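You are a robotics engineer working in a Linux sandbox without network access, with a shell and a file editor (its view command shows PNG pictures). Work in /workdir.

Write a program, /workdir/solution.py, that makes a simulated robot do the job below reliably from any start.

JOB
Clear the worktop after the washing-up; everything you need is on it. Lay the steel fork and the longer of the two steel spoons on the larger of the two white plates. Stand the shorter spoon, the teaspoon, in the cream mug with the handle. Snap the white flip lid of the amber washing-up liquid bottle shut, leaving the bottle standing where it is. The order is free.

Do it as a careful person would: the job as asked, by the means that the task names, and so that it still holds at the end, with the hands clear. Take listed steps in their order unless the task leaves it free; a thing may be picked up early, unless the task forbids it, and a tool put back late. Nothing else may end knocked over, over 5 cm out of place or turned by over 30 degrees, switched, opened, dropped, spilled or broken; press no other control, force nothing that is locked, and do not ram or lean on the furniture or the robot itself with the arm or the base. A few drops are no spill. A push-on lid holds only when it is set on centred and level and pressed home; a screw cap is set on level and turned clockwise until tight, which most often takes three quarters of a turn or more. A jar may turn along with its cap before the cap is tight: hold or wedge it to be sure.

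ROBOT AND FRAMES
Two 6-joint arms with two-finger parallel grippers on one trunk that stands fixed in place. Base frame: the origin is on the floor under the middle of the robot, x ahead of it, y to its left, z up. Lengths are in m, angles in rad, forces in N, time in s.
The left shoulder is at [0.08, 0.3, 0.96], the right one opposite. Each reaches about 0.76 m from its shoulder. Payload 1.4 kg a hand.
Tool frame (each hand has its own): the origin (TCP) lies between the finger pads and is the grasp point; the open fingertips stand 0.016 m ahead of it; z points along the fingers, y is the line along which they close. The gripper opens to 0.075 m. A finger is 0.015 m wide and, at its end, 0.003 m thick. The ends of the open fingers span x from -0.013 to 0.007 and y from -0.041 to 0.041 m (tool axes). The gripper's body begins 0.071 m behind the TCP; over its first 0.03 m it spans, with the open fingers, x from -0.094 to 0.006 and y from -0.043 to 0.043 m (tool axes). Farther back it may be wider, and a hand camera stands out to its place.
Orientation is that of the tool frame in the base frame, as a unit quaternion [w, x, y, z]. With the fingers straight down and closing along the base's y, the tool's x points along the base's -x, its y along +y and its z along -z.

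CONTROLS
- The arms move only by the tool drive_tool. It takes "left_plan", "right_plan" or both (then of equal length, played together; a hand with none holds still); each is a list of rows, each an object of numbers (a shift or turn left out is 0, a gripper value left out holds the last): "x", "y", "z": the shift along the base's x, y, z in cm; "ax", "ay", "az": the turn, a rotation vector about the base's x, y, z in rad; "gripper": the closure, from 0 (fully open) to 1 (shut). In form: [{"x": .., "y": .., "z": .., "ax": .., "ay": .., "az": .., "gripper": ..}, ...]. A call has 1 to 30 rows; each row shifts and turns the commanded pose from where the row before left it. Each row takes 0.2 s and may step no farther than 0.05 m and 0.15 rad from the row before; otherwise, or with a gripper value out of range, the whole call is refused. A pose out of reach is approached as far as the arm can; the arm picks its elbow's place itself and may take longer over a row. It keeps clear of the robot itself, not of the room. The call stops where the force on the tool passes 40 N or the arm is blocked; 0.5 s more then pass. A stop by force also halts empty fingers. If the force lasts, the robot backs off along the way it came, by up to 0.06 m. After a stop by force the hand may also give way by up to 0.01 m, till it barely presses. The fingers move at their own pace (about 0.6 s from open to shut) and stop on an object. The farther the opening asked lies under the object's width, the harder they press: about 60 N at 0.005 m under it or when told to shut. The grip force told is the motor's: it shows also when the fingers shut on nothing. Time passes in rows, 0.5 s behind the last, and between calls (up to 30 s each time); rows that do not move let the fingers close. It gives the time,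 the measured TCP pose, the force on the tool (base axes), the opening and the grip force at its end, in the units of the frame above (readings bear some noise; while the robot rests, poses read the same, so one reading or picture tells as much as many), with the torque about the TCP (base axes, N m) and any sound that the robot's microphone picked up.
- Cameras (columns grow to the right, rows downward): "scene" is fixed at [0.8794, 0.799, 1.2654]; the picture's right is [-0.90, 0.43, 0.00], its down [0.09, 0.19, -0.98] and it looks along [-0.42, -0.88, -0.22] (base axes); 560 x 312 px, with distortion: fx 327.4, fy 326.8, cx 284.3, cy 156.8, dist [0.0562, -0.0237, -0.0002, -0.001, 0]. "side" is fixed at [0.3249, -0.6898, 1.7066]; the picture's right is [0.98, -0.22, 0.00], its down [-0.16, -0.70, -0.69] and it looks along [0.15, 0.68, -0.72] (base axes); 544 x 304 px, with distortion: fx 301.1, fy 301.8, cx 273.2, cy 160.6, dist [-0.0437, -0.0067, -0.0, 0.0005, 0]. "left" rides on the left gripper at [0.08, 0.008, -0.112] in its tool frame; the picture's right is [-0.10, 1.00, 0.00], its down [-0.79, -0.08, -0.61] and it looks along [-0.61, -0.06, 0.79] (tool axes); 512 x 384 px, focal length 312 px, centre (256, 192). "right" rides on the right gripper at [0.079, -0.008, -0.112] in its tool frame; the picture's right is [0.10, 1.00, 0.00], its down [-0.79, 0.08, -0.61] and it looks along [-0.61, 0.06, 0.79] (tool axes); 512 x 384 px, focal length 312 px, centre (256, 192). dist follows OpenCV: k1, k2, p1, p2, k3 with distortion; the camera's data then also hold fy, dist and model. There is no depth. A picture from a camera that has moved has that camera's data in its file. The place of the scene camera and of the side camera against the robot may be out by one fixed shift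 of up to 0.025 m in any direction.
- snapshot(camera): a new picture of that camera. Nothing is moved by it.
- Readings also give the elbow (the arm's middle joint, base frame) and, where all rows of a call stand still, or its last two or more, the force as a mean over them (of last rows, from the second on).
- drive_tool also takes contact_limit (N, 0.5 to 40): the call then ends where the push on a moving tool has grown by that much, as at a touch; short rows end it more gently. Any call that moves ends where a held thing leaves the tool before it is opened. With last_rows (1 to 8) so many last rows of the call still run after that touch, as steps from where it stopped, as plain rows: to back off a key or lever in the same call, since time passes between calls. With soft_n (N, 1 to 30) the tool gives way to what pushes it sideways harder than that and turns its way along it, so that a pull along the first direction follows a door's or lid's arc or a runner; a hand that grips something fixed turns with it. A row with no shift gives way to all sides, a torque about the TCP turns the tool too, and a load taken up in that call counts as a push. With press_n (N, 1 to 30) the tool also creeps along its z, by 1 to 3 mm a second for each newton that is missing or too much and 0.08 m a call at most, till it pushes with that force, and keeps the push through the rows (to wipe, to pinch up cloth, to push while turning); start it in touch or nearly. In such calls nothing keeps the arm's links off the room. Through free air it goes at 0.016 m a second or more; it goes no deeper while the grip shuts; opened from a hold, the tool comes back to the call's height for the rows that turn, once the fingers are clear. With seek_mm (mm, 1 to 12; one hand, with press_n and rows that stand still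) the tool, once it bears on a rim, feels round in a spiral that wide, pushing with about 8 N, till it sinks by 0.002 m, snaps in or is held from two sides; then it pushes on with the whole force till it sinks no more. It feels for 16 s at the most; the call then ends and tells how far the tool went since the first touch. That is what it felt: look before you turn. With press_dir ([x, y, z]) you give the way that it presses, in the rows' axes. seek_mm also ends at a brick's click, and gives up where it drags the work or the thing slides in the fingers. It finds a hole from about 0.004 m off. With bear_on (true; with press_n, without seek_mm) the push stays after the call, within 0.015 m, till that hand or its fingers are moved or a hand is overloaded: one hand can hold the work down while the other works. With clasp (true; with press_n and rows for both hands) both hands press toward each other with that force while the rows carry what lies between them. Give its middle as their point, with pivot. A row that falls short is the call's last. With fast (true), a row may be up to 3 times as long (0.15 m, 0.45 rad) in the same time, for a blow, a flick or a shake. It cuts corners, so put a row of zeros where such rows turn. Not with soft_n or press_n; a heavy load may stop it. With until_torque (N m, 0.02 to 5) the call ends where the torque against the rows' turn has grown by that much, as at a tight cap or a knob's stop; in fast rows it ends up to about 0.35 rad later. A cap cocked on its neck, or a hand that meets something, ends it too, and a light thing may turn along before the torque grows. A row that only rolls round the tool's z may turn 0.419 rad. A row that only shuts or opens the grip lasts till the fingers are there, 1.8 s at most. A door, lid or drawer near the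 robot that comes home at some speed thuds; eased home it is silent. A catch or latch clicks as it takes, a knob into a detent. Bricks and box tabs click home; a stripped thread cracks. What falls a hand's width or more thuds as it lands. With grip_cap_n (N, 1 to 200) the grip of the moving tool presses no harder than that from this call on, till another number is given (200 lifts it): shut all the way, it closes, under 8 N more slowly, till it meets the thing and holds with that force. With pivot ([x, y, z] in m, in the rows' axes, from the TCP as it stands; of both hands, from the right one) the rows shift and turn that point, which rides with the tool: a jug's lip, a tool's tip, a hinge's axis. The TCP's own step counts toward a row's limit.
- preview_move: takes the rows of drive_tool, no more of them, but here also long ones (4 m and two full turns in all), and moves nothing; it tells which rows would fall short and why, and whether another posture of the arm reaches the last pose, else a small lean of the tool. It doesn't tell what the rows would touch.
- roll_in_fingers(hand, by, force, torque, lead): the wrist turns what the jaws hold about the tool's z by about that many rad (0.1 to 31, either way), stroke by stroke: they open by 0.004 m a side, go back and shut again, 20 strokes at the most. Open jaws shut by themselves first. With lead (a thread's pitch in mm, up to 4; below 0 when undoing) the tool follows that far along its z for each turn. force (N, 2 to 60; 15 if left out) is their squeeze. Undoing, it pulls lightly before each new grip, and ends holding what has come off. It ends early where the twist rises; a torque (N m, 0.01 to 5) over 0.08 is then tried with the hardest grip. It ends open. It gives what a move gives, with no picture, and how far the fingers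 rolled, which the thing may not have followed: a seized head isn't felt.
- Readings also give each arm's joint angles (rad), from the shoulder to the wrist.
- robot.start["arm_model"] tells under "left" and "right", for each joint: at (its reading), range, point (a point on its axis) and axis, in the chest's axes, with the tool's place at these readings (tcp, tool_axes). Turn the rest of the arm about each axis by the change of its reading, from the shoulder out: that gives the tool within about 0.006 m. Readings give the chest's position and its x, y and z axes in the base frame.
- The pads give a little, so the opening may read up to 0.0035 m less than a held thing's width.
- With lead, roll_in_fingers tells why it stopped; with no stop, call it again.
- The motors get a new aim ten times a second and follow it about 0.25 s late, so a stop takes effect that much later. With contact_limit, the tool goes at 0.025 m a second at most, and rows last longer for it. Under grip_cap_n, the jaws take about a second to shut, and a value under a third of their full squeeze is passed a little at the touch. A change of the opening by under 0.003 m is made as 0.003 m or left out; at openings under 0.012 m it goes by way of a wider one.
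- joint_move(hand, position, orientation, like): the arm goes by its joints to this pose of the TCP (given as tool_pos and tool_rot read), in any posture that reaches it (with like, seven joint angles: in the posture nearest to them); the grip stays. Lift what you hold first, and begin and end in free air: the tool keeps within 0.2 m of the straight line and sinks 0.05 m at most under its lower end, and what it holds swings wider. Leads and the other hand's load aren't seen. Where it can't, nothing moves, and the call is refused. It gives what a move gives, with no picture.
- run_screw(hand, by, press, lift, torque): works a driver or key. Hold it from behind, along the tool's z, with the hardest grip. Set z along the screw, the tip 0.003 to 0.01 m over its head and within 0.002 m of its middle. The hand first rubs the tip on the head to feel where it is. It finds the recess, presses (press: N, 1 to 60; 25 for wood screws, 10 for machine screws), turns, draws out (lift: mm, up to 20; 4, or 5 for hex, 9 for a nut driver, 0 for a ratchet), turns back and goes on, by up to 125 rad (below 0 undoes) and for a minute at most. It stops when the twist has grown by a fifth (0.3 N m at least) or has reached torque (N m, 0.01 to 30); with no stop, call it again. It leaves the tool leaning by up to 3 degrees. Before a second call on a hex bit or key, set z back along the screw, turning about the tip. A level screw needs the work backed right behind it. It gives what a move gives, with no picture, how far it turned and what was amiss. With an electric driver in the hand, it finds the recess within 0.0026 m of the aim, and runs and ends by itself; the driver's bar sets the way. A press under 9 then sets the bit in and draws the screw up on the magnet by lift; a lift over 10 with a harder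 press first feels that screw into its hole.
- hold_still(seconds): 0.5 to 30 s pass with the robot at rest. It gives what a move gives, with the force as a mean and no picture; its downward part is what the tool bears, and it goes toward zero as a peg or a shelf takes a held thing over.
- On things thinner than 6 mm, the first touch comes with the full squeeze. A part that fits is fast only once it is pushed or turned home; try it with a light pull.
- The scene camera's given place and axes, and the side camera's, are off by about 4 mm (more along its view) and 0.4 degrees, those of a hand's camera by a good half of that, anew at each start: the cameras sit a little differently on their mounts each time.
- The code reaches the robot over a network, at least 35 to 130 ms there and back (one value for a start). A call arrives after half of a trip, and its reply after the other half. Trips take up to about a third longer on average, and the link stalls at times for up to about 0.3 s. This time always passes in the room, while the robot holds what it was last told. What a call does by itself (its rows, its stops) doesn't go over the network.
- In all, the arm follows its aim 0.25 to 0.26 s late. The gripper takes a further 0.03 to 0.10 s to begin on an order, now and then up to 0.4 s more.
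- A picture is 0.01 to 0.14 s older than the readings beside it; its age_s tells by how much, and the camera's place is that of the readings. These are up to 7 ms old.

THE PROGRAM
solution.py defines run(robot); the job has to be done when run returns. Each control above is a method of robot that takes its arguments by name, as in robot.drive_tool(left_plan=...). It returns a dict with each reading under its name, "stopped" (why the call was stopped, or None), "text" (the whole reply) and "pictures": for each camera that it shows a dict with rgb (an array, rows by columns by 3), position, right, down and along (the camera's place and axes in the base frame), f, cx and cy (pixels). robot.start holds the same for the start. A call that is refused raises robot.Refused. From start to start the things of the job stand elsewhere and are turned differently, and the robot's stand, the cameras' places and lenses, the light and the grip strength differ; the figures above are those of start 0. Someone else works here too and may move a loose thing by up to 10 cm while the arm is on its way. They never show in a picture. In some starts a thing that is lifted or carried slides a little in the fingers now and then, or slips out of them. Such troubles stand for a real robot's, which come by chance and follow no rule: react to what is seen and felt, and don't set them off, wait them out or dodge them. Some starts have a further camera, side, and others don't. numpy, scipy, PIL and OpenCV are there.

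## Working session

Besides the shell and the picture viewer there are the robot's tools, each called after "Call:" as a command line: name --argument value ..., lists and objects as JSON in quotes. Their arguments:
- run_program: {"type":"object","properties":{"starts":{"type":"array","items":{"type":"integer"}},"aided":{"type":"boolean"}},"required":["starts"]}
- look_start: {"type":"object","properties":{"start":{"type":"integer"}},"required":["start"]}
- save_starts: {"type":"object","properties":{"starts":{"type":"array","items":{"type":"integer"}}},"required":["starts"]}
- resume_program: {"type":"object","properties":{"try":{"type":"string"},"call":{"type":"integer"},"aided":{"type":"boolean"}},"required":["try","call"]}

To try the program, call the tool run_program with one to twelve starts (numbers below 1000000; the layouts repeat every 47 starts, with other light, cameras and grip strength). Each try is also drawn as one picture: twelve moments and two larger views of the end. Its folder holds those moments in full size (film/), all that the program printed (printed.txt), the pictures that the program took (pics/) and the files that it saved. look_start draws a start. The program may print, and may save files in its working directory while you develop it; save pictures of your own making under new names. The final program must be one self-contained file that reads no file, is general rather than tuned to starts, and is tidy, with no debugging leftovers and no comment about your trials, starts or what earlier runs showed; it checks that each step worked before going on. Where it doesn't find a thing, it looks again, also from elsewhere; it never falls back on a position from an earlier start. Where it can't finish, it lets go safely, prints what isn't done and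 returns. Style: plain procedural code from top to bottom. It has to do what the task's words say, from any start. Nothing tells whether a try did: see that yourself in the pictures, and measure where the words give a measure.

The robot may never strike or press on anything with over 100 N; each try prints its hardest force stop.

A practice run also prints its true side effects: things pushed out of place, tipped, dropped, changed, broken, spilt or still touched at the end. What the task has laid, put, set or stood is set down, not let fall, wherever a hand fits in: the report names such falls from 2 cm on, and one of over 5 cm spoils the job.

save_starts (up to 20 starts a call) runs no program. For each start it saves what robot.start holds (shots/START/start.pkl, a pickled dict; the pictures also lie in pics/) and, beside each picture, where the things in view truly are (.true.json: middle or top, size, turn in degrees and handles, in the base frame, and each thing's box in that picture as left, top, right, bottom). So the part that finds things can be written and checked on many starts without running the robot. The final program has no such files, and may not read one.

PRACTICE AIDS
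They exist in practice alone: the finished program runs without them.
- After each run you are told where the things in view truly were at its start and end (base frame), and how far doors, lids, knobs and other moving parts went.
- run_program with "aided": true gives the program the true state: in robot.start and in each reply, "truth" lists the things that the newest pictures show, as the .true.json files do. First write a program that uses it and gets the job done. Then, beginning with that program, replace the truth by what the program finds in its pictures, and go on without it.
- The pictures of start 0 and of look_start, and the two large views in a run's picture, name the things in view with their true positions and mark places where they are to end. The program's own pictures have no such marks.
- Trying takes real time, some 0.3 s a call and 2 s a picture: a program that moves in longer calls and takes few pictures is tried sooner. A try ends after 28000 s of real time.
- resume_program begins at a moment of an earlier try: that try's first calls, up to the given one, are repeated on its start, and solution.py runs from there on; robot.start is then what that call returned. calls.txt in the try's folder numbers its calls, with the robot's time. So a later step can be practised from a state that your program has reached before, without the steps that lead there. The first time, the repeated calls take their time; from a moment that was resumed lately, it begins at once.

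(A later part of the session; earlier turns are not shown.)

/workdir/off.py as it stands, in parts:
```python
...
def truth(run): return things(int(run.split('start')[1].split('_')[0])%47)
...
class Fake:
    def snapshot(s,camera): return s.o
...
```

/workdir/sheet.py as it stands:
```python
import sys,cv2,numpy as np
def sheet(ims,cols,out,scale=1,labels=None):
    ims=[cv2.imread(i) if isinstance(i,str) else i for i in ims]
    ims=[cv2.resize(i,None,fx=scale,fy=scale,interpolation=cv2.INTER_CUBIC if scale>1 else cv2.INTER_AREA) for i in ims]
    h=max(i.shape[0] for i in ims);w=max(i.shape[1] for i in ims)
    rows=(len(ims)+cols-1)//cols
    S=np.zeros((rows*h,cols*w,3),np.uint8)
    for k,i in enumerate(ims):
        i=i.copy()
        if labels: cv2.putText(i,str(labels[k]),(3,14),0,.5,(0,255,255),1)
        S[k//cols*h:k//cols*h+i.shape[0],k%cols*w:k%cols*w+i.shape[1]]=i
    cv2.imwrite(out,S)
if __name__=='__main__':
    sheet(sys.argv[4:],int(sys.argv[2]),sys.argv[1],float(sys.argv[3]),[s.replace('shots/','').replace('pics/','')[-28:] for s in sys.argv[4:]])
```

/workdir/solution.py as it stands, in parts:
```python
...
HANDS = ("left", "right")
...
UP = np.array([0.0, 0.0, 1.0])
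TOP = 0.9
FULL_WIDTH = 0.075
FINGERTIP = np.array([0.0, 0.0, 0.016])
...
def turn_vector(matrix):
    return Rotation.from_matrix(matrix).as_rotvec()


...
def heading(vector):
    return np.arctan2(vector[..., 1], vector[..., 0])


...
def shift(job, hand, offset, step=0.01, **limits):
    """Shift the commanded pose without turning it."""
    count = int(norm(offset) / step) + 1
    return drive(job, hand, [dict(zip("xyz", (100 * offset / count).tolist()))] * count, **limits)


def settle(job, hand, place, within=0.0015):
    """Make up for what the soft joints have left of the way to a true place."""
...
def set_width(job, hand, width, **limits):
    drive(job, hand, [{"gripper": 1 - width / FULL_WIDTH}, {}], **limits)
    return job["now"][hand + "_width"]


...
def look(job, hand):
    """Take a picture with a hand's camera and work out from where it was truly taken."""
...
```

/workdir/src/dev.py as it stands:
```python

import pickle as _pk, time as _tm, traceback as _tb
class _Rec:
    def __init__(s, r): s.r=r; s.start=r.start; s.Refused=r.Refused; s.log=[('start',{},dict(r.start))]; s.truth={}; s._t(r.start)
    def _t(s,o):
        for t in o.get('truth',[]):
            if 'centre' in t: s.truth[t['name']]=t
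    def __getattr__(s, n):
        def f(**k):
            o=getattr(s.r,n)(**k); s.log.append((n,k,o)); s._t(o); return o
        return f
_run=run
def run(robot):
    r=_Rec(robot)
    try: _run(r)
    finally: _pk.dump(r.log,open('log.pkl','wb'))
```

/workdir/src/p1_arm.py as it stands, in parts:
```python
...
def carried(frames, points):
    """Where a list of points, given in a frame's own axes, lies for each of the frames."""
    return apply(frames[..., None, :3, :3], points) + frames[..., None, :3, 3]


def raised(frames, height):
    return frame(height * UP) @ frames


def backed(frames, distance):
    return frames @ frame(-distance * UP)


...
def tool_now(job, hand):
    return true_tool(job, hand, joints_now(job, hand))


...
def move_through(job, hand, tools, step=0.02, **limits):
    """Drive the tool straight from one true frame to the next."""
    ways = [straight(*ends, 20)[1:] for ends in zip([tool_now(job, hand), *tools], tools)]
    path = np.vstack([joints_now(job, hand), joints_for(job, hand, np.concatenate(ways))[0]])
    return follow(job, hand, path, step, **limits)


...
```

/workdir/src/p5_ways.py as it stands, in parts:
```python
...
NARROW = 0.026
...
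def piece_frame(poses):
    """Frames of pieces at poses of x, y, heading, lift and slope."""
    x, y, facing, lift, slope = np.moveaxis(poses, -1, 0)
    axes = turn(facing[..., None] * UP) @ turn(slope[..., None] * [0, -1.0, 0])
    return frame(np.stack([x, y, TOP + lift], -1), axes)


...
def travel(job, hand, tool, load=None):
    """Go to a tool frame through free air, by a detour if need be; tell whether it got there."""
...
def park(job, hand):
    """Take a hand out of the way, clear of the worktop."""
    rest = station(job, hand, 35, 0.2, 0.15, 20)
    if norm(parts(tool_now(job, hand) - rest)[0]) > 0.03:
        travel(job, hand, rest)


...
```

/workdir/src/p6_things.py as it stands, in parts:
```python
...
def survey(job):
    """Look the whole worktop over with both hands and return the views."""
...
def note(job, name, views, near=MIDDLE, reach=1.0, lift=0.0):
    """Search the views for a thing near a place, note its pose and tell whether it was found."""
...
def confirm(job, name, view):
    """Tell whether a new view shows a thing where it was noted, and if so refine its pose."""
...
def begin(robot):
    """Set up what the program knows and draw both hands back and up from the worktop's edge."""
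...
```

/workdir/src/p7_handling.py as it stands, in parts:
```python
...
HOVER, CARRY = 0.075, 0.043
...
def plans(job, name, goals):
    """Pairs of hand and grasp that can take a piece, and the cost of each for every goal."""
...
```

```bash
cd /workdir
cat > mk.sh <<'EOF'
#!/bin/sh
cd /workdir; cat src/p*.py "$@" src/dev.py > solution.py; python -m py_compile solution.py
EOF
chmod +x mk.sh
cat > src/x_pick.py <<'EOF'

np.set_printoptions(suppress=True,linewidth=200,precision=4)
def st(job,hand,tag,tool=None):
    n=job['now'];t=tool_now(job,hand)
    print(tag,'tip',((carried(t,FINGERTIP[None])[0]-[0,0,TOP])*1000).round(1),'' if tool is None else ('err',((t-tool)[:3,3]*1000).round(1),np.degrees(turn_vector(t[:3,:3]@tool[:3,:3].T)).round(1)),'F',n[hand+'_contact_force'],'w',n[hand+'_width'],n[hand+'_grasp_force'],n['stopped'],'t',n['time_s'],[l for l in n['text'].split('\n') if 'ound' in l or 'hear' in l])
def tr(job,name):
    t=job['robot'].truth.get(name);print('   truth',name,t and (t['centre'],t.get('yaw'),t.get('tilt'),t.get('foot_top_z')))
def run(robot):
    job=begin(robot);V=survey(job)
    for n in ('plate','mug','bottle','spray','fork','spoon','teaspoon'): note(job,n,V)
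    for name in ('spoon','fork','teaspoon'):
        G=(mug_goals if name=='teaspoon' else plate_goals)(job,name)
        P,C=plans(job,name,G);i,j=np.unravel_index(C.argmin(),C.shape)
        if not P[i]: print('no plan');continue
        hand,grasp=P[i];print('==',name,hand,grasp[:3].round(2).tolist());tr(job,name)
        park(job,HANDS[hand=='left'])
        tool=piece_frame(job['things'][name]['pose'])@grasp
        print(travel(job,hand,backed(tool,HOVER)));set_width(job,hand,FULL_WIDTH);st(job,hand,'hover',backed(tool,HOVER))
        ok=confirm(job,name,look(job,hand));tr(job,name)
        if not ok: continue
        tool=piece_frame(job['things'][name]['pose'])@grasp
        set_width(job,hand,NARROW);near=backed(tool,.016)
        move_through(job,hand,[near]);st(job,hand,'near',near)
        settle(job,hand,near[:3,3]);st(job,hand,'settled',near);look(job,hand)
        for d in (.01,.004,.003,.003):
            shift(job,hand,d*tool[:3,2]);st(job,hand,'down',tool)
        set_width(job,hand,0);st(job,hand,'shut',tool);look(job,hand);tr(job,name)
        shift(job,hand,(CARRY+.004)*UP);st(job,hand,'lift',raised(tool,CARRY));look(job,hand);tr(job,name)
        over,end=G[0][j]@grasp,G[1][j]@grasp
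        if name=='teaspoon': print(travel(job,hand,over,(name,np.linalg.inv(grasp))))
        else: move_through(job,hand,[over])
        st(job,hand,'over',over);settle(job,hand,over[:3,3]);look(job,hand);tr(job,name);robot.snapshot(camera='scene')
        move_through(job,hand,[end],.01);st(job,hand,'end',end);settle(job,hand,end[:3,3]);st(job,hand,'end',end);look(job,hand);tr(job,name);print(G[1][j][:3,3])
        set_width(job,hand,NARROW);st(job,hand,'open',end)
        move_through(job,hand,[backed(end,HOVER)]);set_width(job,hand,FULL_WIDTH);v=look(job,hand);tr(job,name)
        if name!='teaspoon':
            e=G[1][j];job['things'][name]={'pose':np.r_[e[:2,3],heading(e[:3,0]),.015,-.03],'views':[]};confirm(job,name,v)
        set_width(job,hand,0)
    for hand in HANDS: park(job,hand)
EOF
./mk.sh src/x_pick.py
```

```text
(no output)
```

Call:
run_program --starts '[1,0,31]' --aided true

```text
start 1: the program ran to its end; ended at 146 s after 124 calls; force stops 0; side effects: none; picture: runs/007_start1/film.png
truly, at the start (base frame, m): fork middle [0.525, 0.251, 0.911], turned -90.0 degrees; dinner plate middle [0.5, 0.017, 0.912], turned -90.0 degrees; spoon middle [0.425, 0.271, 0.909], turned -89.0 degrees; teaspoon middle [0.423, -0.242, 0.907], turned -62.0 degrees; mug top [0.58, -0.36, 0.907], turned -111.0 degrees; flip lid of the washing-up liquid middle [0.741, -0.091, 1.113], turned to 70.0 degrees (shut 0.0, open 150.0); spray bottle middle [0.5, 0.453, 1.035], turned -90.0 degrees; mug middle [0.574, -0.377, 0.947], turned -111.0 degrees; spray bottle trigger middle [0.5, 0.489, 1.125], turned to -0.0 degrees (shut 0.0, open 20.0); middle cupboard drawer middle [0.675, -0.32, 0.777], slid to 0.0 (shut 0.0, open 0.665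); top drawer unit drawer middle [0.675, 0.24, 0.777], slid to 0.0 (shut 0.0, open 0.665); side plate middle [0.71, 0.405, 0.91], turned -90.0 degrees
truly, at the end (base frame, m): fork middle [0.509, 0.007, 0.922], turned -145.0 degrees; dinner plate middle [0.5, 0.018, 0.912], turned -90.0 degrees; spoon middle [0.497, 0.039, 0.921], turned -147.0 degrees; teaspoon middle [0.487, -0.185, 0.907], turned -71.0 degrees; mug top [0.58, -0.36, 0.907], turned -111.0 degrees; flip lid of the washing-up liquid middle [0.741, -0.091, 1.113], turned to 70.0 degrees (shut 0.0, open 150.0); spray bottle middle [0.5, 0.453, 1.035], turned -90.0 degrees; spray bottle trigger middle [0.5, 0.489, 1.125], turned to -0.0 degrees (shut 0.0, open 20.0); mug middle [0.574, -0.377, 0.947], turned -111.0 degrees
truly, parts that move: flip lid of the washing-up liquid turns from 0 (shut) to 150 (open) degrees: 70 at the start, 70 to 70 on the way, 70 at the end; spray bottle trigger turns from 0 (shut) to 20 (open) degrees: -0 at the start, -0 to -0 on the way, -0 at the end; middle cupboard drawer slides from 0 (shut) to 665 (open) mm: 0 at the start, 0 to 0 on the way, 0 at the end; top drawer unit drawer slides from 0 (shut) to 665 (open) mm: 0 at the start, 0 to 0 on the way, 0 at the end; tank lid turns from 0 (shut) to 160 (open) degrees: 141.2 at the start, 141.2 to 141.2 on the way, 141.2 at the end

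== teaspoon right [[0.98, -0.0, 0.17, -0.03], [-0.0, -1.0, -0.0, 0.0], [0.17, 0.0, -0.98, 0.02]]
   truth teaspoon ([0.423, -0.242, 0.907], -62.0, 0, [0.9, 0.914])
True
hover tip [ 402.  -206.5   73.1] ('err', array([-2.8,  0.2, -0.7]), array([ 0.2,  0.3, -0.6])) F [-2.8, -1.6, -1.4] w 0.075 0.0 None t 113.8 []
confirm teaspoon [ 0.     -0.0007  0.      0.      0.    ] 0.61 0.61
   truth teaspoon ([0.423, -0.242, 0.907], -62.0, 0, [0.9, 0.914])
near tip [ 411.8 -212.2   22. ] ('err', array([1.9, 4.1, 6.2]), array([ 0.3, -0.8,  0. ])) F [0.1, 0.4, 2.8] w 0.0264 0.0 None t 116.6 []
settled tip [ 409.3 -216.9   15.9] ('err', array([-0.4, -0.5,  0.1]), array([-0.1,  0.1,  0. ])) F [-2.9, -0.7, -1.7] w 0.0264 0.1 None t 118.9 []
down tip [ 412.2 -217.2   11.2] ('err', array([ 1. ,  1.6, 11.2]), array([ 0.1, -0.7,  0.2])) F [0.3, -0.2, 2.7] w 0.0264 0.1 None t 120.1 []
down tip [ 411.3 -217.9    8.1] ('err', array([0.1, 0.9, 8.1]), array([ 0.1, -0.7,  0.1])) F [0.1, 0.4, 1.7] w 0.0264 0.2 None t 120.9 []
down tip [ 412.6 -218.3    6.1] ('err', array([1.4, 0.5, 6. ]), array([ 0.2, -0.8,  0.1])) F [1.7, 1.4, 2.0] w 0.0264 0.2 None t 121.7 []
down tip [ 413.2 -218.     2.4] ('err', array([2. , 0.8, 2.3]), array([ 0.2, -0.8,  0.1])) F [-0.2, 0.5, 1.2] w 0.0264 0.1 None t 122.5 []
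shut tip [ 413.  -219.5    1.6] ('err', array([ 1.8, -0.7,  1.5]), array([ 0.2, -0.7,  0. ])) F [1.5, 0.4, 0.6] w 0.0 38.9 None t 123.7 []
   truth teaspoon ([0.487, -0.185, 0.907], -71.0, 13, [0.897, 0.918])
lift tip [ 411.3 -221.4   40.1] ('err', array([ 0.4, -2.4, -2.9]), array([-0.5,  0.4,  0.1])) F [-0.6, -0.5, -2.0] w 0.0 39.6 None t 125.5 []
   truth teaspoon ([0.487, -0.185, 0.907], -71.0, 13, [0.897, 0.918])
True
over tip [ 599.3 -353.2  220.4] ('err', array([-0.1,  0.3, 11. ]), array([-0.9, -0.6, -0.8])) F [0.9, -0.3, 2.6] w 0.0 39.6 None t 132.4 []
   truth teaspoon ([0.487, -0.185, 0.907], -71.0, 13, [0.897, 0.918])
end tip [ 593.8 -352.7  108. ] ('err', array([0.8, 1.6, 0.8]), array([0.2, 0. , 0.1])) F [0.0, -0.1, 2.2] w 0.0 39.5 None t 136.4 []
end tip [ 593.4 -353.9  107.2] ('err', array([ 0.4,  0.3, -0. ]), array([0.2, 0. , 0. ])) F [0.9, 0.7, 2.0] w 0.0 39.9 None t 137.2 []
   truth teaspoon ([0.487, -0.185, 0.907], -71.0, 13, [0.897, 0.918])
[ 0.5893 -0.3549  0.9803]
open tip [ 593.5 -354.1  106.1] ('err', array([ 0.5,  0. , -1. ]), array([0.2, 0.2, 0.2])) F [-1.9, 0.4, 1.1] w 0.026 0.1 None t 138.6 []
   truth teaspoon ([0.487, -0.185, 0.907], -71.0, 13, [0.897, 0.918])

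start 0: the program ran to its end; ended at 155 s after 127 calls; force stops 0; side effects: fork was let fall 3 cm into its place; picture: runs/007_start0/film.png
truly, at the start (base frame, m): fork middle [0.525, 0.301, 0.911], turned -90.0 degrees; dinner plate middle [0.5, 0.067, 0.912], turned -90.0 degrees; spoon middle [0.49, 0.33, 0.909], turned -90.0 degrees; teaspoon middle [0.449, -0.167, 0.907], turned -21.0 degrees; mug top [0.502, -0.396, 0.907], turned -96.0 degrees; flip lid of the washing-up liquid middle [0.694, 0.012, 1.113], turned to 70.0 degrees (shut 0.0, open 150.0); mug middle [0.5, -0.414, 0.947], turned -96.0 degrees; spray bottle middle [0.5, 0.503, 1.035], turned -90.0 degrees; top drawer unit drawer middle [0.675, 0.29, 0.777], slid to 0.0 (shut 0.0, open 0.665); middle cupboard drawer middle [0.675, -0.27, 0.777], slid to 0.0 (shut 0.0, open 0.665); spray bottle trigger middle [0.5, 0.539, 1.125], turned to -0.0 degrees (shut 0.0, open 20.0); side plate middle [0.71, 0.455, 0.91], turned -90.0 degrees; sponge middle [0.71, 0.14, 0.916]; second drawer unit drawer middle [0.675, 0.29, 0.633], slid to 0.0 (shut 0.0, open 0.665)
truly, at the end (base frame, m): fork middle [0.524, 0.313, 0.911], turned -89.0 degrees; dinner plate middle [0.5, 0.068, 0.912], turned -90.0 degrees; spoon middle [0.514, 0.033, 0.922], turned 173.0 degrees; teaspoon middle [0.505, -0.419, 0.972], turned 105.0 degrees; mug top [0.502, -0.396, 0.907], turned -96.0 degrees; flip lid of the washing-up liquid middle [0.694, 0.012, 1.113], turned to 70.0 degrees (shut 0.0, open 150.0); spray bottle middle [0.5, 0.503, 1.035], turned -90.0 degrees; mug middle [0.5, -0.414, 0.947], turned -96.0 degrees; spray bottle trigger middle [0.5, 0.539, 1.125], turned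 to -0.0 degrees (shut 0.0, open 20.0)
truly, parts that move: flip lid of the washing-up liquid turns from 0 (shut) to 150 (open) degrees: 70 at the start, 70 to 70 on the way, 70 at the end; top drawer unit drawer slides from 0 (shut) to 665 (open) mm: 0 at the start, 0 to 0 on the way, 0 at the end; middle cupboard drawer slides from 0 (shut) to 665 (open) mm: 0 at the start, 0 to 0 on the way, 0 at the end; spray bottle trigger turns from 0 (shut) to 20 (open) degrees: -0 at the start, -0 to -0 on the way, -0 at the end; second drawer unit drawer slides from 0 (shut) to 665 (open) mm: 0 at the start, 0 to 0 on the way, 0 at the end; tank lid turns from 0 (shut) to 160 (open) degrees: 141.2 at the start, 141.2 to 141.2 on the way, 141.2 at the end
77, 0.0, 0.64, -0.03], [0.0, 1.0, 0.0, 0.0], [-0.64, 0.0, -0.77, 0.01]]
   truth teaspoon ([0.449, -0.167, 0.907], -21.0, 0, [0.9, 0.914])
True
hover tip [ 381.3 -141.1   59.7] ('err', array([-2.1, -0.8,  2.3]), array([0.6, 0.1, 0.1])) F [1.6, 0.3, 1.1] w 0.0747 0.2 None t 115.8 []
confirm teaspoon [ 0.0015 -0.0008  0.      0.      0.    ] 1.0 0.41
   truth teaspoon ([0.449, -0.167, 0.907], -21.0, 0, [0.9, 0.914])
near tip [ 422.9 -153.9   15.3] ('err', array([2.3, 0.8, 2.9]), array([-0.2, -1. , -0.5])) F [-1.2, 0.3, 2.0] w 0.0257 0.1 None t 118.8 []
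settled tip [ 420.6 -154.6   11. ] ('err', array([ 0.1,  0. , -1.4]), array([-0.3, -0.9, -0.4])) F [-0.5, -1.1, 0.1] w 0.0257 0.0 None t 120.4 []
down tip [ 425.9 -155.7    5.1] ('err', array([-4.3,  2.6,  5. ]), array([-0.5, -0.7, -0.4])) F [-2.8, -3.0, 0.3] w 0.0257 0.1 None t 121.6 []
down tip [ 426.8 -155.8    4. ] ('err', array([-3.4,  2.5,  3.9]), array([-0.4, -0.7, -0.2])) F [-6.7, -2.6, -0.1] w 0.0257 0.6 None t 122.4 []
down tip [ 427.  -155.9    3.8] ('err', array([-3.2,  2.4,  3.7]), array([-0.5, -0.6, -0. ])) F [-5.5, -1.0, 4.4] w 0.0257 0.2 None t 123.2 []
down tip [ 427.6 -155.9    3.9] ('err', array([-2.6,  2.3,  3.8]), array([-0.5, -0.5,  0.4])) F [-6.5, 0.5, 5.7] w 0.0254 0.0 None t 123.9 []
shut tip [ 432.9 -156.9    4. ] ('err', array([2.6, 1.3, 3.9]), array([ 0. , -1.2, -0. ])) F [-4.2, -1.1, 4.0] w 0.0062 59.7 None t 125.1 []
   truth teaspoon ([0.455, -0.166, 0.907], -22.0, 1, [0.9, 0.915])
lift tip [ 430.3 -159.1   33.8] ('err', array([ 0.5, -0.7, -9.2]), array([-1.1,  0.8, -0. ])) F [-0.3, 0.5, -2.5] w 0.0062 60.1 None t 126.9 []
   truth teaspoon ([0.452, -0.168, 0.935], -22.0, 3, [0.925, 0.944])
True
over tip [ 504.6 -409.   213.1] ('err', array([-0.3,  1.4,  7.3]), array([ 1.4,  0. , -1.1])) F [2.6, 0.8, 1.1] w 0.0062 59.9 None t 136.9 []
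   truth teaspoon ([0.501, -0.406, 1.079], 104.0, 84, [1.009, 1.15])
end tip [ 501.1 -406.2  108.4] ('err', array([-1.7, -1.6,  4.3]), array([ 0.4,  0.1, -0.4])) F [5.4, 0.7, 0.9] w 0.0062 60.2 None t 142.1 []
end tip [ 502.3 -404.2  104.7] ('err', array([-0.7,  0.4,  0.6]), array([ 0.1, -0.4, -0.1])) F [1.1, 0.7, 0.8] w 0.0062 60.2 None t 143.7 []
   truth teaspoon ([0.499, -0.401, 0.981], 91.0, 86, [0.911, 1.051])
[ 0.5018 -0.4015  0.9803]
open tip [ 502.8 -406.2  106.2] ('err', array([-0.2, -1.5,  2.1]), array([-0. , -1. , -0.4])) F [1.1, -0.4, 1.4] w 0.0264 0.0 None t 145.1 []
   truth teaspoon ([0.505, -0.419, 0.972], 105.0, 70, [0.904, 1.04])

start 31: the program ran to its end; ended at 142 s after 120 calls; force stops 0; side effects: none; picture: runs/007_start31/film.png
truly, at the start (base frame, m): fork middle [0.541, 0.216, 0.911], turned 180.0 degrees; dinner plate middle [0.45, 0.017, 0.912], turned -90.0 degrees; spoon middle [0.334, 0.328, 0.909], turned -96.0 degrees; teaspoon middle [0.437, -0.185, 0.907], turned -158.0 degrees; mug top [0.448, -0.415, 0.907], turned 113.0 degrees; flip lid of the washing-up liquid middle [0.674, -0.043, 1.113], turned to 70.0 degrees (shut 0.0, open 150.0); spray bottle middle [0.45, 0.453, 1.035], turned -90.0 degrees; mug middle [0.441, -0.398, 0.947], turned 113.0 degrees; side plate middle [0.66, 0.405, 0.91], turned -90.0 degrees; top drawer unit drawer middle [0.625, 0.24, 0.777], slid to 0.0 (shut 0.0, open 0.665); sponge middle [0.66, 0.09, 0.916]
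truly, at the end (base frame, m): fork middle [0.464, 0.002, 0.922], turned -151.0 degrees; dinner plate middle [0.45, 0.017, 0.912], turned -90.0 degrees; spoon middle [0.449, 0.042, 0.921], turned -150.0 degrees; teaspoon middle [0.458, -0.429, 0.968], turned 129.0 degrees; mug top [0.448, -0.415, 0.907], turned 113.0 degrees; flip lid of the washing-up liquid middle [0.674, -0.043, 1.113], turned to 70.0 degrees (shut 0.0, open 150.0); spray bottle middle [0.45, 0.453, 1.035], turned -90.0 degrees; mug middle [0.441, -0.398, 0.947], turned 113.0 degrees
truly, parts that move: flip lid of the washing-up liquid turns from 0 (shut) to 150 (open) degrees: 70 at the start, 70 to 70 on the way, 70 at the end; top drawer unit drawer slides from 0 (shut) to 665 (open) mm: 0 at the start, 0 to 0 on the way, 0 at the end; spray bottle trigger turns from 0 (shut) to 20 (open) degrees: -0 at the start, -0 to -0 on the way, -0 at the end; second drawer unit drawer slides from 0 (shut) to 665 (open) mm: 0 at the start, 0 to 0 on the way, 0 at the end; middle cupboard drawer slides from 0 (shut) to 665 (open) mm: 0 at the start, 0 to 0 on the way, 0 at the end; tank lid turns from 0 (shut) to 160 (open) degrees: 141.2 at the start, 141.2 to 141.2 on the way, 141.2 at the end
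, -0.03], [-0.0, -1.0, 0.0, 0.0], [-0.17, 0.0, -0.98, 0.02]]
   truth teaspoon ([0.437, -0.185, 0.907], -158.0, 0, [0.9, 0.914])
True
hover tip [ 449.6 -177.    77.3] ('err', array([-3.4,  1.6,  3.4]), array([ 0.2,  0.2, -0.5])) F [-0.4, -1.1, 0.1] w 0.075 0.0 None t 112.7 []
confirm teaspoon [0.0008 0.     0.0098 0.     0.    ] 0.71 0.72
   truth teaspoon ([0.437, -0.185, 0.907], -158.0, 0, [0.9, 0.914])
near tip [ 464.6 -173.7   20.1] ('err', array([1.1, 0.8, 4.4]), array([ 0.1, -0.6, -0.1])) F [1.0, -0.4, 2.2] w 0.0264 0.1 None t 115.7 []
settled tip [ 464.1 -174.3   15.4] ('err', array([ 0.7,  0.2, -0.3]), array([ 0.1, -0.5, -0.1])) F [0.2, 0.0, 2.0] w 0.0264 0.2 None t 116.4 []
down tip [ 465.2 -173.5    6.2] ('err', array([-0.8, -0.2,  6.2]), array([ 0.1, -0.7, -0.2])) F [-0.5, 0.0, 2.4] w 0.0264 0.0 None t 117.4 []
down tip [ 465.9 -173.6    1.9] ('err', array([-0.1, -0.2,  1.9]), array([ 0.1, -0.6, -0.1])) F [-5.1, -1.5, 0.5] w 0.0264 0.2 None t 118.2 []
down tip [ 466.2 -173.8    1.2] ('err', array([ 0.2, -0.5,  1.2]), array([ 0.1, -0.7, -0.1])) F [1.1, 0.0, 2.9] w 0.0264 0.0 None t 119.0 []
down tip [ 466.2 -173.6    1.1] ('err', array([ 0.2, -0.3,  1.1]), array([ 0.1, -0.7, -0.1])) F [1.3, 1.1, 4.5] w 0.0264 0.1 None t 119.8 []
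shut tip [ 465.3 -171.1    0.7] ('err', array([-0.6,  2.2,  0.6]), array([ 0.5, -0.4,  0.2])) F [-4.5, -1.7, 2.2] w 0.0069 55.1 None t 120.9 []
   truth teaspoon ([0.436, -0.182, 0.907], -156.0, 3, [0.899, 0.915])
lift tip [ 465.  -170.7   38. ] ('err', array([-0.9,  2.6, -5. ]), array([ 0.4, -0.2,  0.3])) F [-9.1, -2.6, -4.4] w 0.0069 54.4 None t 122.7 []
   truth teaspoon ([0.435, -0.182, 0.944], -156.0, 3, [0.936, 0.952])
True
over tip [ 479.  -450.   198.1] ('err', array([ 2.7, -3.2, -4.6]), array([ 0.4,  1.6, -0.1])) F [3.2, -0.8, 1.3] w 0.0069 54.2 None t 128.6 []
   truth teaspoon ([0.462, -0.436, 1.075], 132.0, 71, [1.007, 1.144])
end tip [ 463.9 -432.6  107.7] ('err', array([-0.8,  0.3,  6.6]), array([ 0. , -0.2, -0.2])) F [-0.4, -1.4, 2.7] w 0.0069 55.0 None t 132.5 []
end tip [ 463.9 -433.1  101.4] ('err', array([-0.8, -0.2,  0.3]), array([ 0.1, -0.2, -0.3])) F [-1.0, -0.7, 1.4] w 0.0069 54.8 None t 133.3 []
   truth teaspoon ([0.451, -0.421, 0.975], 129.0, 72, [0.906, 1.044])
[ 0.4578 -0.4246  0.9743]
open tip [ 464.  -433.2  101.5] ('err', array([-0.7, -0.3,  0.4]), array([ 0.2, -0.4, -0.3])) F [-0.9, 0.2, 1.1] w 0.0258 0.1 None t 134.7 []
   truth teaspoon ([0.458, -0.429, 0.968], 129.0, 63, [0.903, 1.034])
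```

```bash
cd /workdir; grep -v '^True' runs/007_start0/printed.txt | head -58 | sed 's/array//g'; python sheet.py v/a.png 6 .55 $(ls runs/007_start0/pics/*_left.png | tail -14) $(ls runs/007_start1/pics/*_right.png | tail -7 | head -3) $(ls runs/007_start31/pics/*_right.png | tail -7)
```

```text
note plate [0.5   0.069 0.    0.    0.   ] 0.72
note mug [ 0.498 -0.392  0.     0.     0.   ] 0.53
note bottle [0.7   0.003 0.547 0.    0.   ] 0.57
note spray [ 0.5    0.5   -1.571  0.     0.   ] 0.82
note fork [ 0.521  0.299 -1.565  0.     0.   ] 0.67
note spoon [ 0.488  0.33  -1.538  0.     0.   ] 0.75
note teaspoon [ 0.451 -0.166 -0.359  0.     0.   ] 0.71
== spoon left [[0.94, -0.0, -0.34, -0.01], [0.05, -0.99, 0.13, -0.0], [-0.34, -0.14, -0.93, 0.02]]
   truth spoon ([0.49, 0.33, 0.909], -90.0, 0, [0.9, 0.918])
hover tip [474.  315.6  69.4] ('err', ([-6.1, -2.5, -0.4]), ([-0.8, -0.5,  0.1])) F [-1.4, 0.3, 0.3] w 0.0747 0.1 None t 47.8 []
confirm spoon [ 0.     -0.0015 -0.0098  0.      0.    ] 0.79 0.52
   truth spoon ([0.49, 0.33, 0.909], -90.0, 0, [0.9, 0.918])
near tip [489.7 334.5  21.4] ('err', ([ 2.5, -2.8,  6.5]), ([ 0.1, -0.8,  0.4])) F [-5.1, -0.2, 0.1] w 0.026 0.1 None t 50.6 []
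settled tip [488.  338.2  15.3] ('err', ([0.8, 0.9, 0.4]), ([ 0.2, -0.6,  0.5])) F [-3.0, -0.2, -0.1] w 0.026 0.0 None t 52.9 []
down tip [490.9 342.   10.9] ('err', ([ 1.6, -0.9, 10.9]), ([ 0.3, -0.9,  0.4])) F [2.2, -0.8, 2.6] w 0.026 0.1 None t 53.9 []
down tip [491.8 342.2   5.9] ('err', ([ 2.5, -0.6,  5.9]), ([ 0.3, -0.7,  0.4])) F [-2.5, -0.6, 1.7] w 0.026 0.1 None t 54.7 []
down tip [492.5 344.4   5.1] ('err', ([3.2, 1.6, 5. ]), ([ 0.4, -0.8,  0.4])) F [4.3, -0.6, 4.0] w 0.026 0.1 None t 55.5 []
down tip [492.5 344.8   4.9] ('err', ([3.2, 2. , 4.8]), ([ 0.4, -0.8,  0.4])) F [1.0, -0.7, 3.9] w 0.026 0.3 None t 56.3 []
shut tip [492.7 345.7   3.7] ('err', ([3.4, 2.9, 3.7]), ([ 0.2, -0.8,  0.2])) F [1.2, -1.0, 3.7] w 0.0071 59.9 None t 57.5 []
   truth spoon ([0.491, 0.33, 0.909], -91.0, 2, [0.899, 0.918])
lift tip [488.4 346.   36.6] ('err', ([-0.4,  3.3, -6.4]), ([0.1, 0.6, 0.2])) F [0.7, -1.2, -1.7] w 0.0071 59.6 None t 59.2 []
   truth spoon ([0.487, 0.331, 0.941], -91.0, 3, [0.931, 0.951])
over tip [500.5 100.   48.4] ('err', ([-0.4,  4.5,  5.1]), ([-0.2, -0.5,  0.6])) F [-1.4, 2.6, -1.1] w 0.0071 60.0 None t 62.8 []
   truth spoon ([0.489, 0.091, 0.946], -152.0, 6, [0.928, 0.963])
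end tip [503.7  93.5  22.5] ('err', ([ 2.7, -2. ,  6.2]), ([-0.3, -0.8,  0.2])) F [3.3, -1.6, 1.7] w 0.0071 60.0 None t 65.1 []
end tip [506.   92.8  18.8] ('err', ([ 4.2, -2.2,  2.2]), ([-1.8, -3.6,  0.1])) F [4.4, -2.7, 4.4] w 0.0071 59.7 None t 67.5 []
   truth spoon ([0.494, 0.088, 0.922], -152.0, 5, [0.907, 0.938])
[0.4877 0.0898 0.9159]
open tip [500.4  95.2  12.6] ('err', ([-1.1, -0. , -3.8]), ([-1.3, -2.4,  0.2])) F [2.5, -1.8, 2.2] w 0.0264 0.1 None t 68.9 []
   truth spoon ([0.496, 0.094, 0.921], -150.0, 13, [0.9, 0.943])
confirm spoon [ 0.0067  0.003  -0.0308 -0.0089  0.063 ] 0.86 0.24
== fork left [[0.94, -0.0, -0.34, -0.01], [0.05, -0.99, 0.13, -0.0], [-0.34, -0.14, -0.93, 0.02]]
   truth fork ([0.525, 0.301, 0.911], -90.0, 0, [0.9, 0.922])
hover tip [510.  287.6  72.9] ('err', ([-3. , -3.5,  3.1]), ([-0. , -0.4, -0.6])) F [-0.3, 0.0, -0.4] w 0.075 0.1 None t 78.8 []
confirm fork [ 0.0023  0.     -0.0014  0.      0.    ] 0.75 0.65
   truth fork ([0.525, 0.301, 0.911], -90.0, 0, [0.9, 0.922])
near tip [527.1 313.3  21.1] ('err', ([4.1, 1.8, 6.1]), ([ 0.5, -1. ,  0.4])) F [-6.0, -0.4, 0.7] w 0.0264 0.0 None t 81.6 []
settled tip [522.9 311.5  16.7] ('err', ([0.2, 0. , 1.7]), ([ 0.5, -0. ,  0.4])) F [-4.0, 0.5, -1.3] w 0.0264 0.0 None t 84.0 []
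down tip [525.2 313.3  10.4] ('err', ([ 0.3, -3.6, 10.4]), ([ 0.5, -0.7,  0.6])) F [1.4, -0.9, 1.2] w 0.0264 0.1 None t 85.0 []
down tip [527.  314.2   9.1] ('err', ([ 2. , -2.7,  9. ]), ([ 0.4, -0.9,  0.7])) F [-0.4, -0.9, 2.0] w 0.0264 0.1 None t 85.9 []
down tip [527.7 315.    5.6] ('err', ([ 2.7, -1.9,  5.5]), ([ 0.5, -0.9,  0.7])) F [-0.6, -0.7, 2.1] w 0.0264 0.2 None t 86.6 []
down tip [527.7 315.1   5.5] ('err', ([ 2.7, -1.8,  5.4]), ([ 0.5, -0.8,  0.6])) F [5.0, -0.9, 5.9] w 0.0264 0.2 None t 87.4 []
shut tip [524.7 315.4   3.8] ('err', ([-0.2, -1.5,  3.8]), ([ 0.4, -0.2,  0.4])) F [2.0, -1.1, 3.6] w 0.0068 60.3 None t 88.6 []
   truth fork ([0.523, 0.301, 0.911], -90.0, 0, [0.9, 0.922])
lift tip [524.9 316.7  42.7] ('err', ([ 0.1, -0.2, -0.3]), ([ 0.5, -0.2,  0.6])) F [-9.5, -0.2, -3.1] w 0.0087 0.0 None t 90.4 []
   truth fork ([0.524, 0.311, 0.918], -89.0, 6, [0.896, 0.939])
over tip [525.2 314.6  43.2] ('err', ([  0.2, 255.3,  -0.1]), ([-1.3,  0.4, 60.3])) F [0.1, 0.6, -0.6] w 0.0 41.6 stopped in row 1 (left hand): the held thing left the tool; the commanded pose is now the measured one t 91.5 []
   truth fork ([0.524, 0.313, 0.911], -89.0, 0, [0.9, 0.922])
end tip [526.6  58.9  20.9] ('err', ([-0.8,  3.1,  4.5]), ([ 0.1, -0.4,  0.3])) F [-10.4, 6.3, -3.4] w 0.0 41.4 None t 97.9 []
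end tip [528.4  55.1  12.5] ('err', ([ 1. , -0.8, -3.9]), ([ 0.2, -0. ,  0.1])) F [9.6, -4.9, 3.2] w 0.0 41.5 None t 100.2 []
   truth fork ([0.524, 0.313, 0.911], -89.0, 0, [0.9, 0.922])
[0.5117 0.0482 0.9159]
open tip [531.   53.5  13.1] ('err', ([ 3.5, -2.3, -3.4]), ([-0.2, -0.6,  0.1])) F [0.1, -0.7, 0.0] w 0.026 0.1 None t 102.0 []
   truth fork ([0.524, 0.313, 0.911], -89.0, 0, [0.9, 0.922])
confirm fork [ 0.0067 -0.0187 -0.2926  0.0037 -0.0308] 0.75 0.1
== teaspoon right [[-0.77, 0.0, 0.64, -0.03], [0.0, 1.0, 0.0, 0.0], [-0.64, 0.0, -0.77, 0.01]]
   truth teaspoon ([0.449, -0.167, 0.907], -21.0, 0, [0.9, 0.914])
hover tip [ 381.3 -141.1   59.7] ('err', ([-2.1, -0.8,  2.3]), ([0.6, 0.1, 0.1])) F [1.6, 0.3, 1.1] w 0.0747 0.2 None t 115.8 []
```

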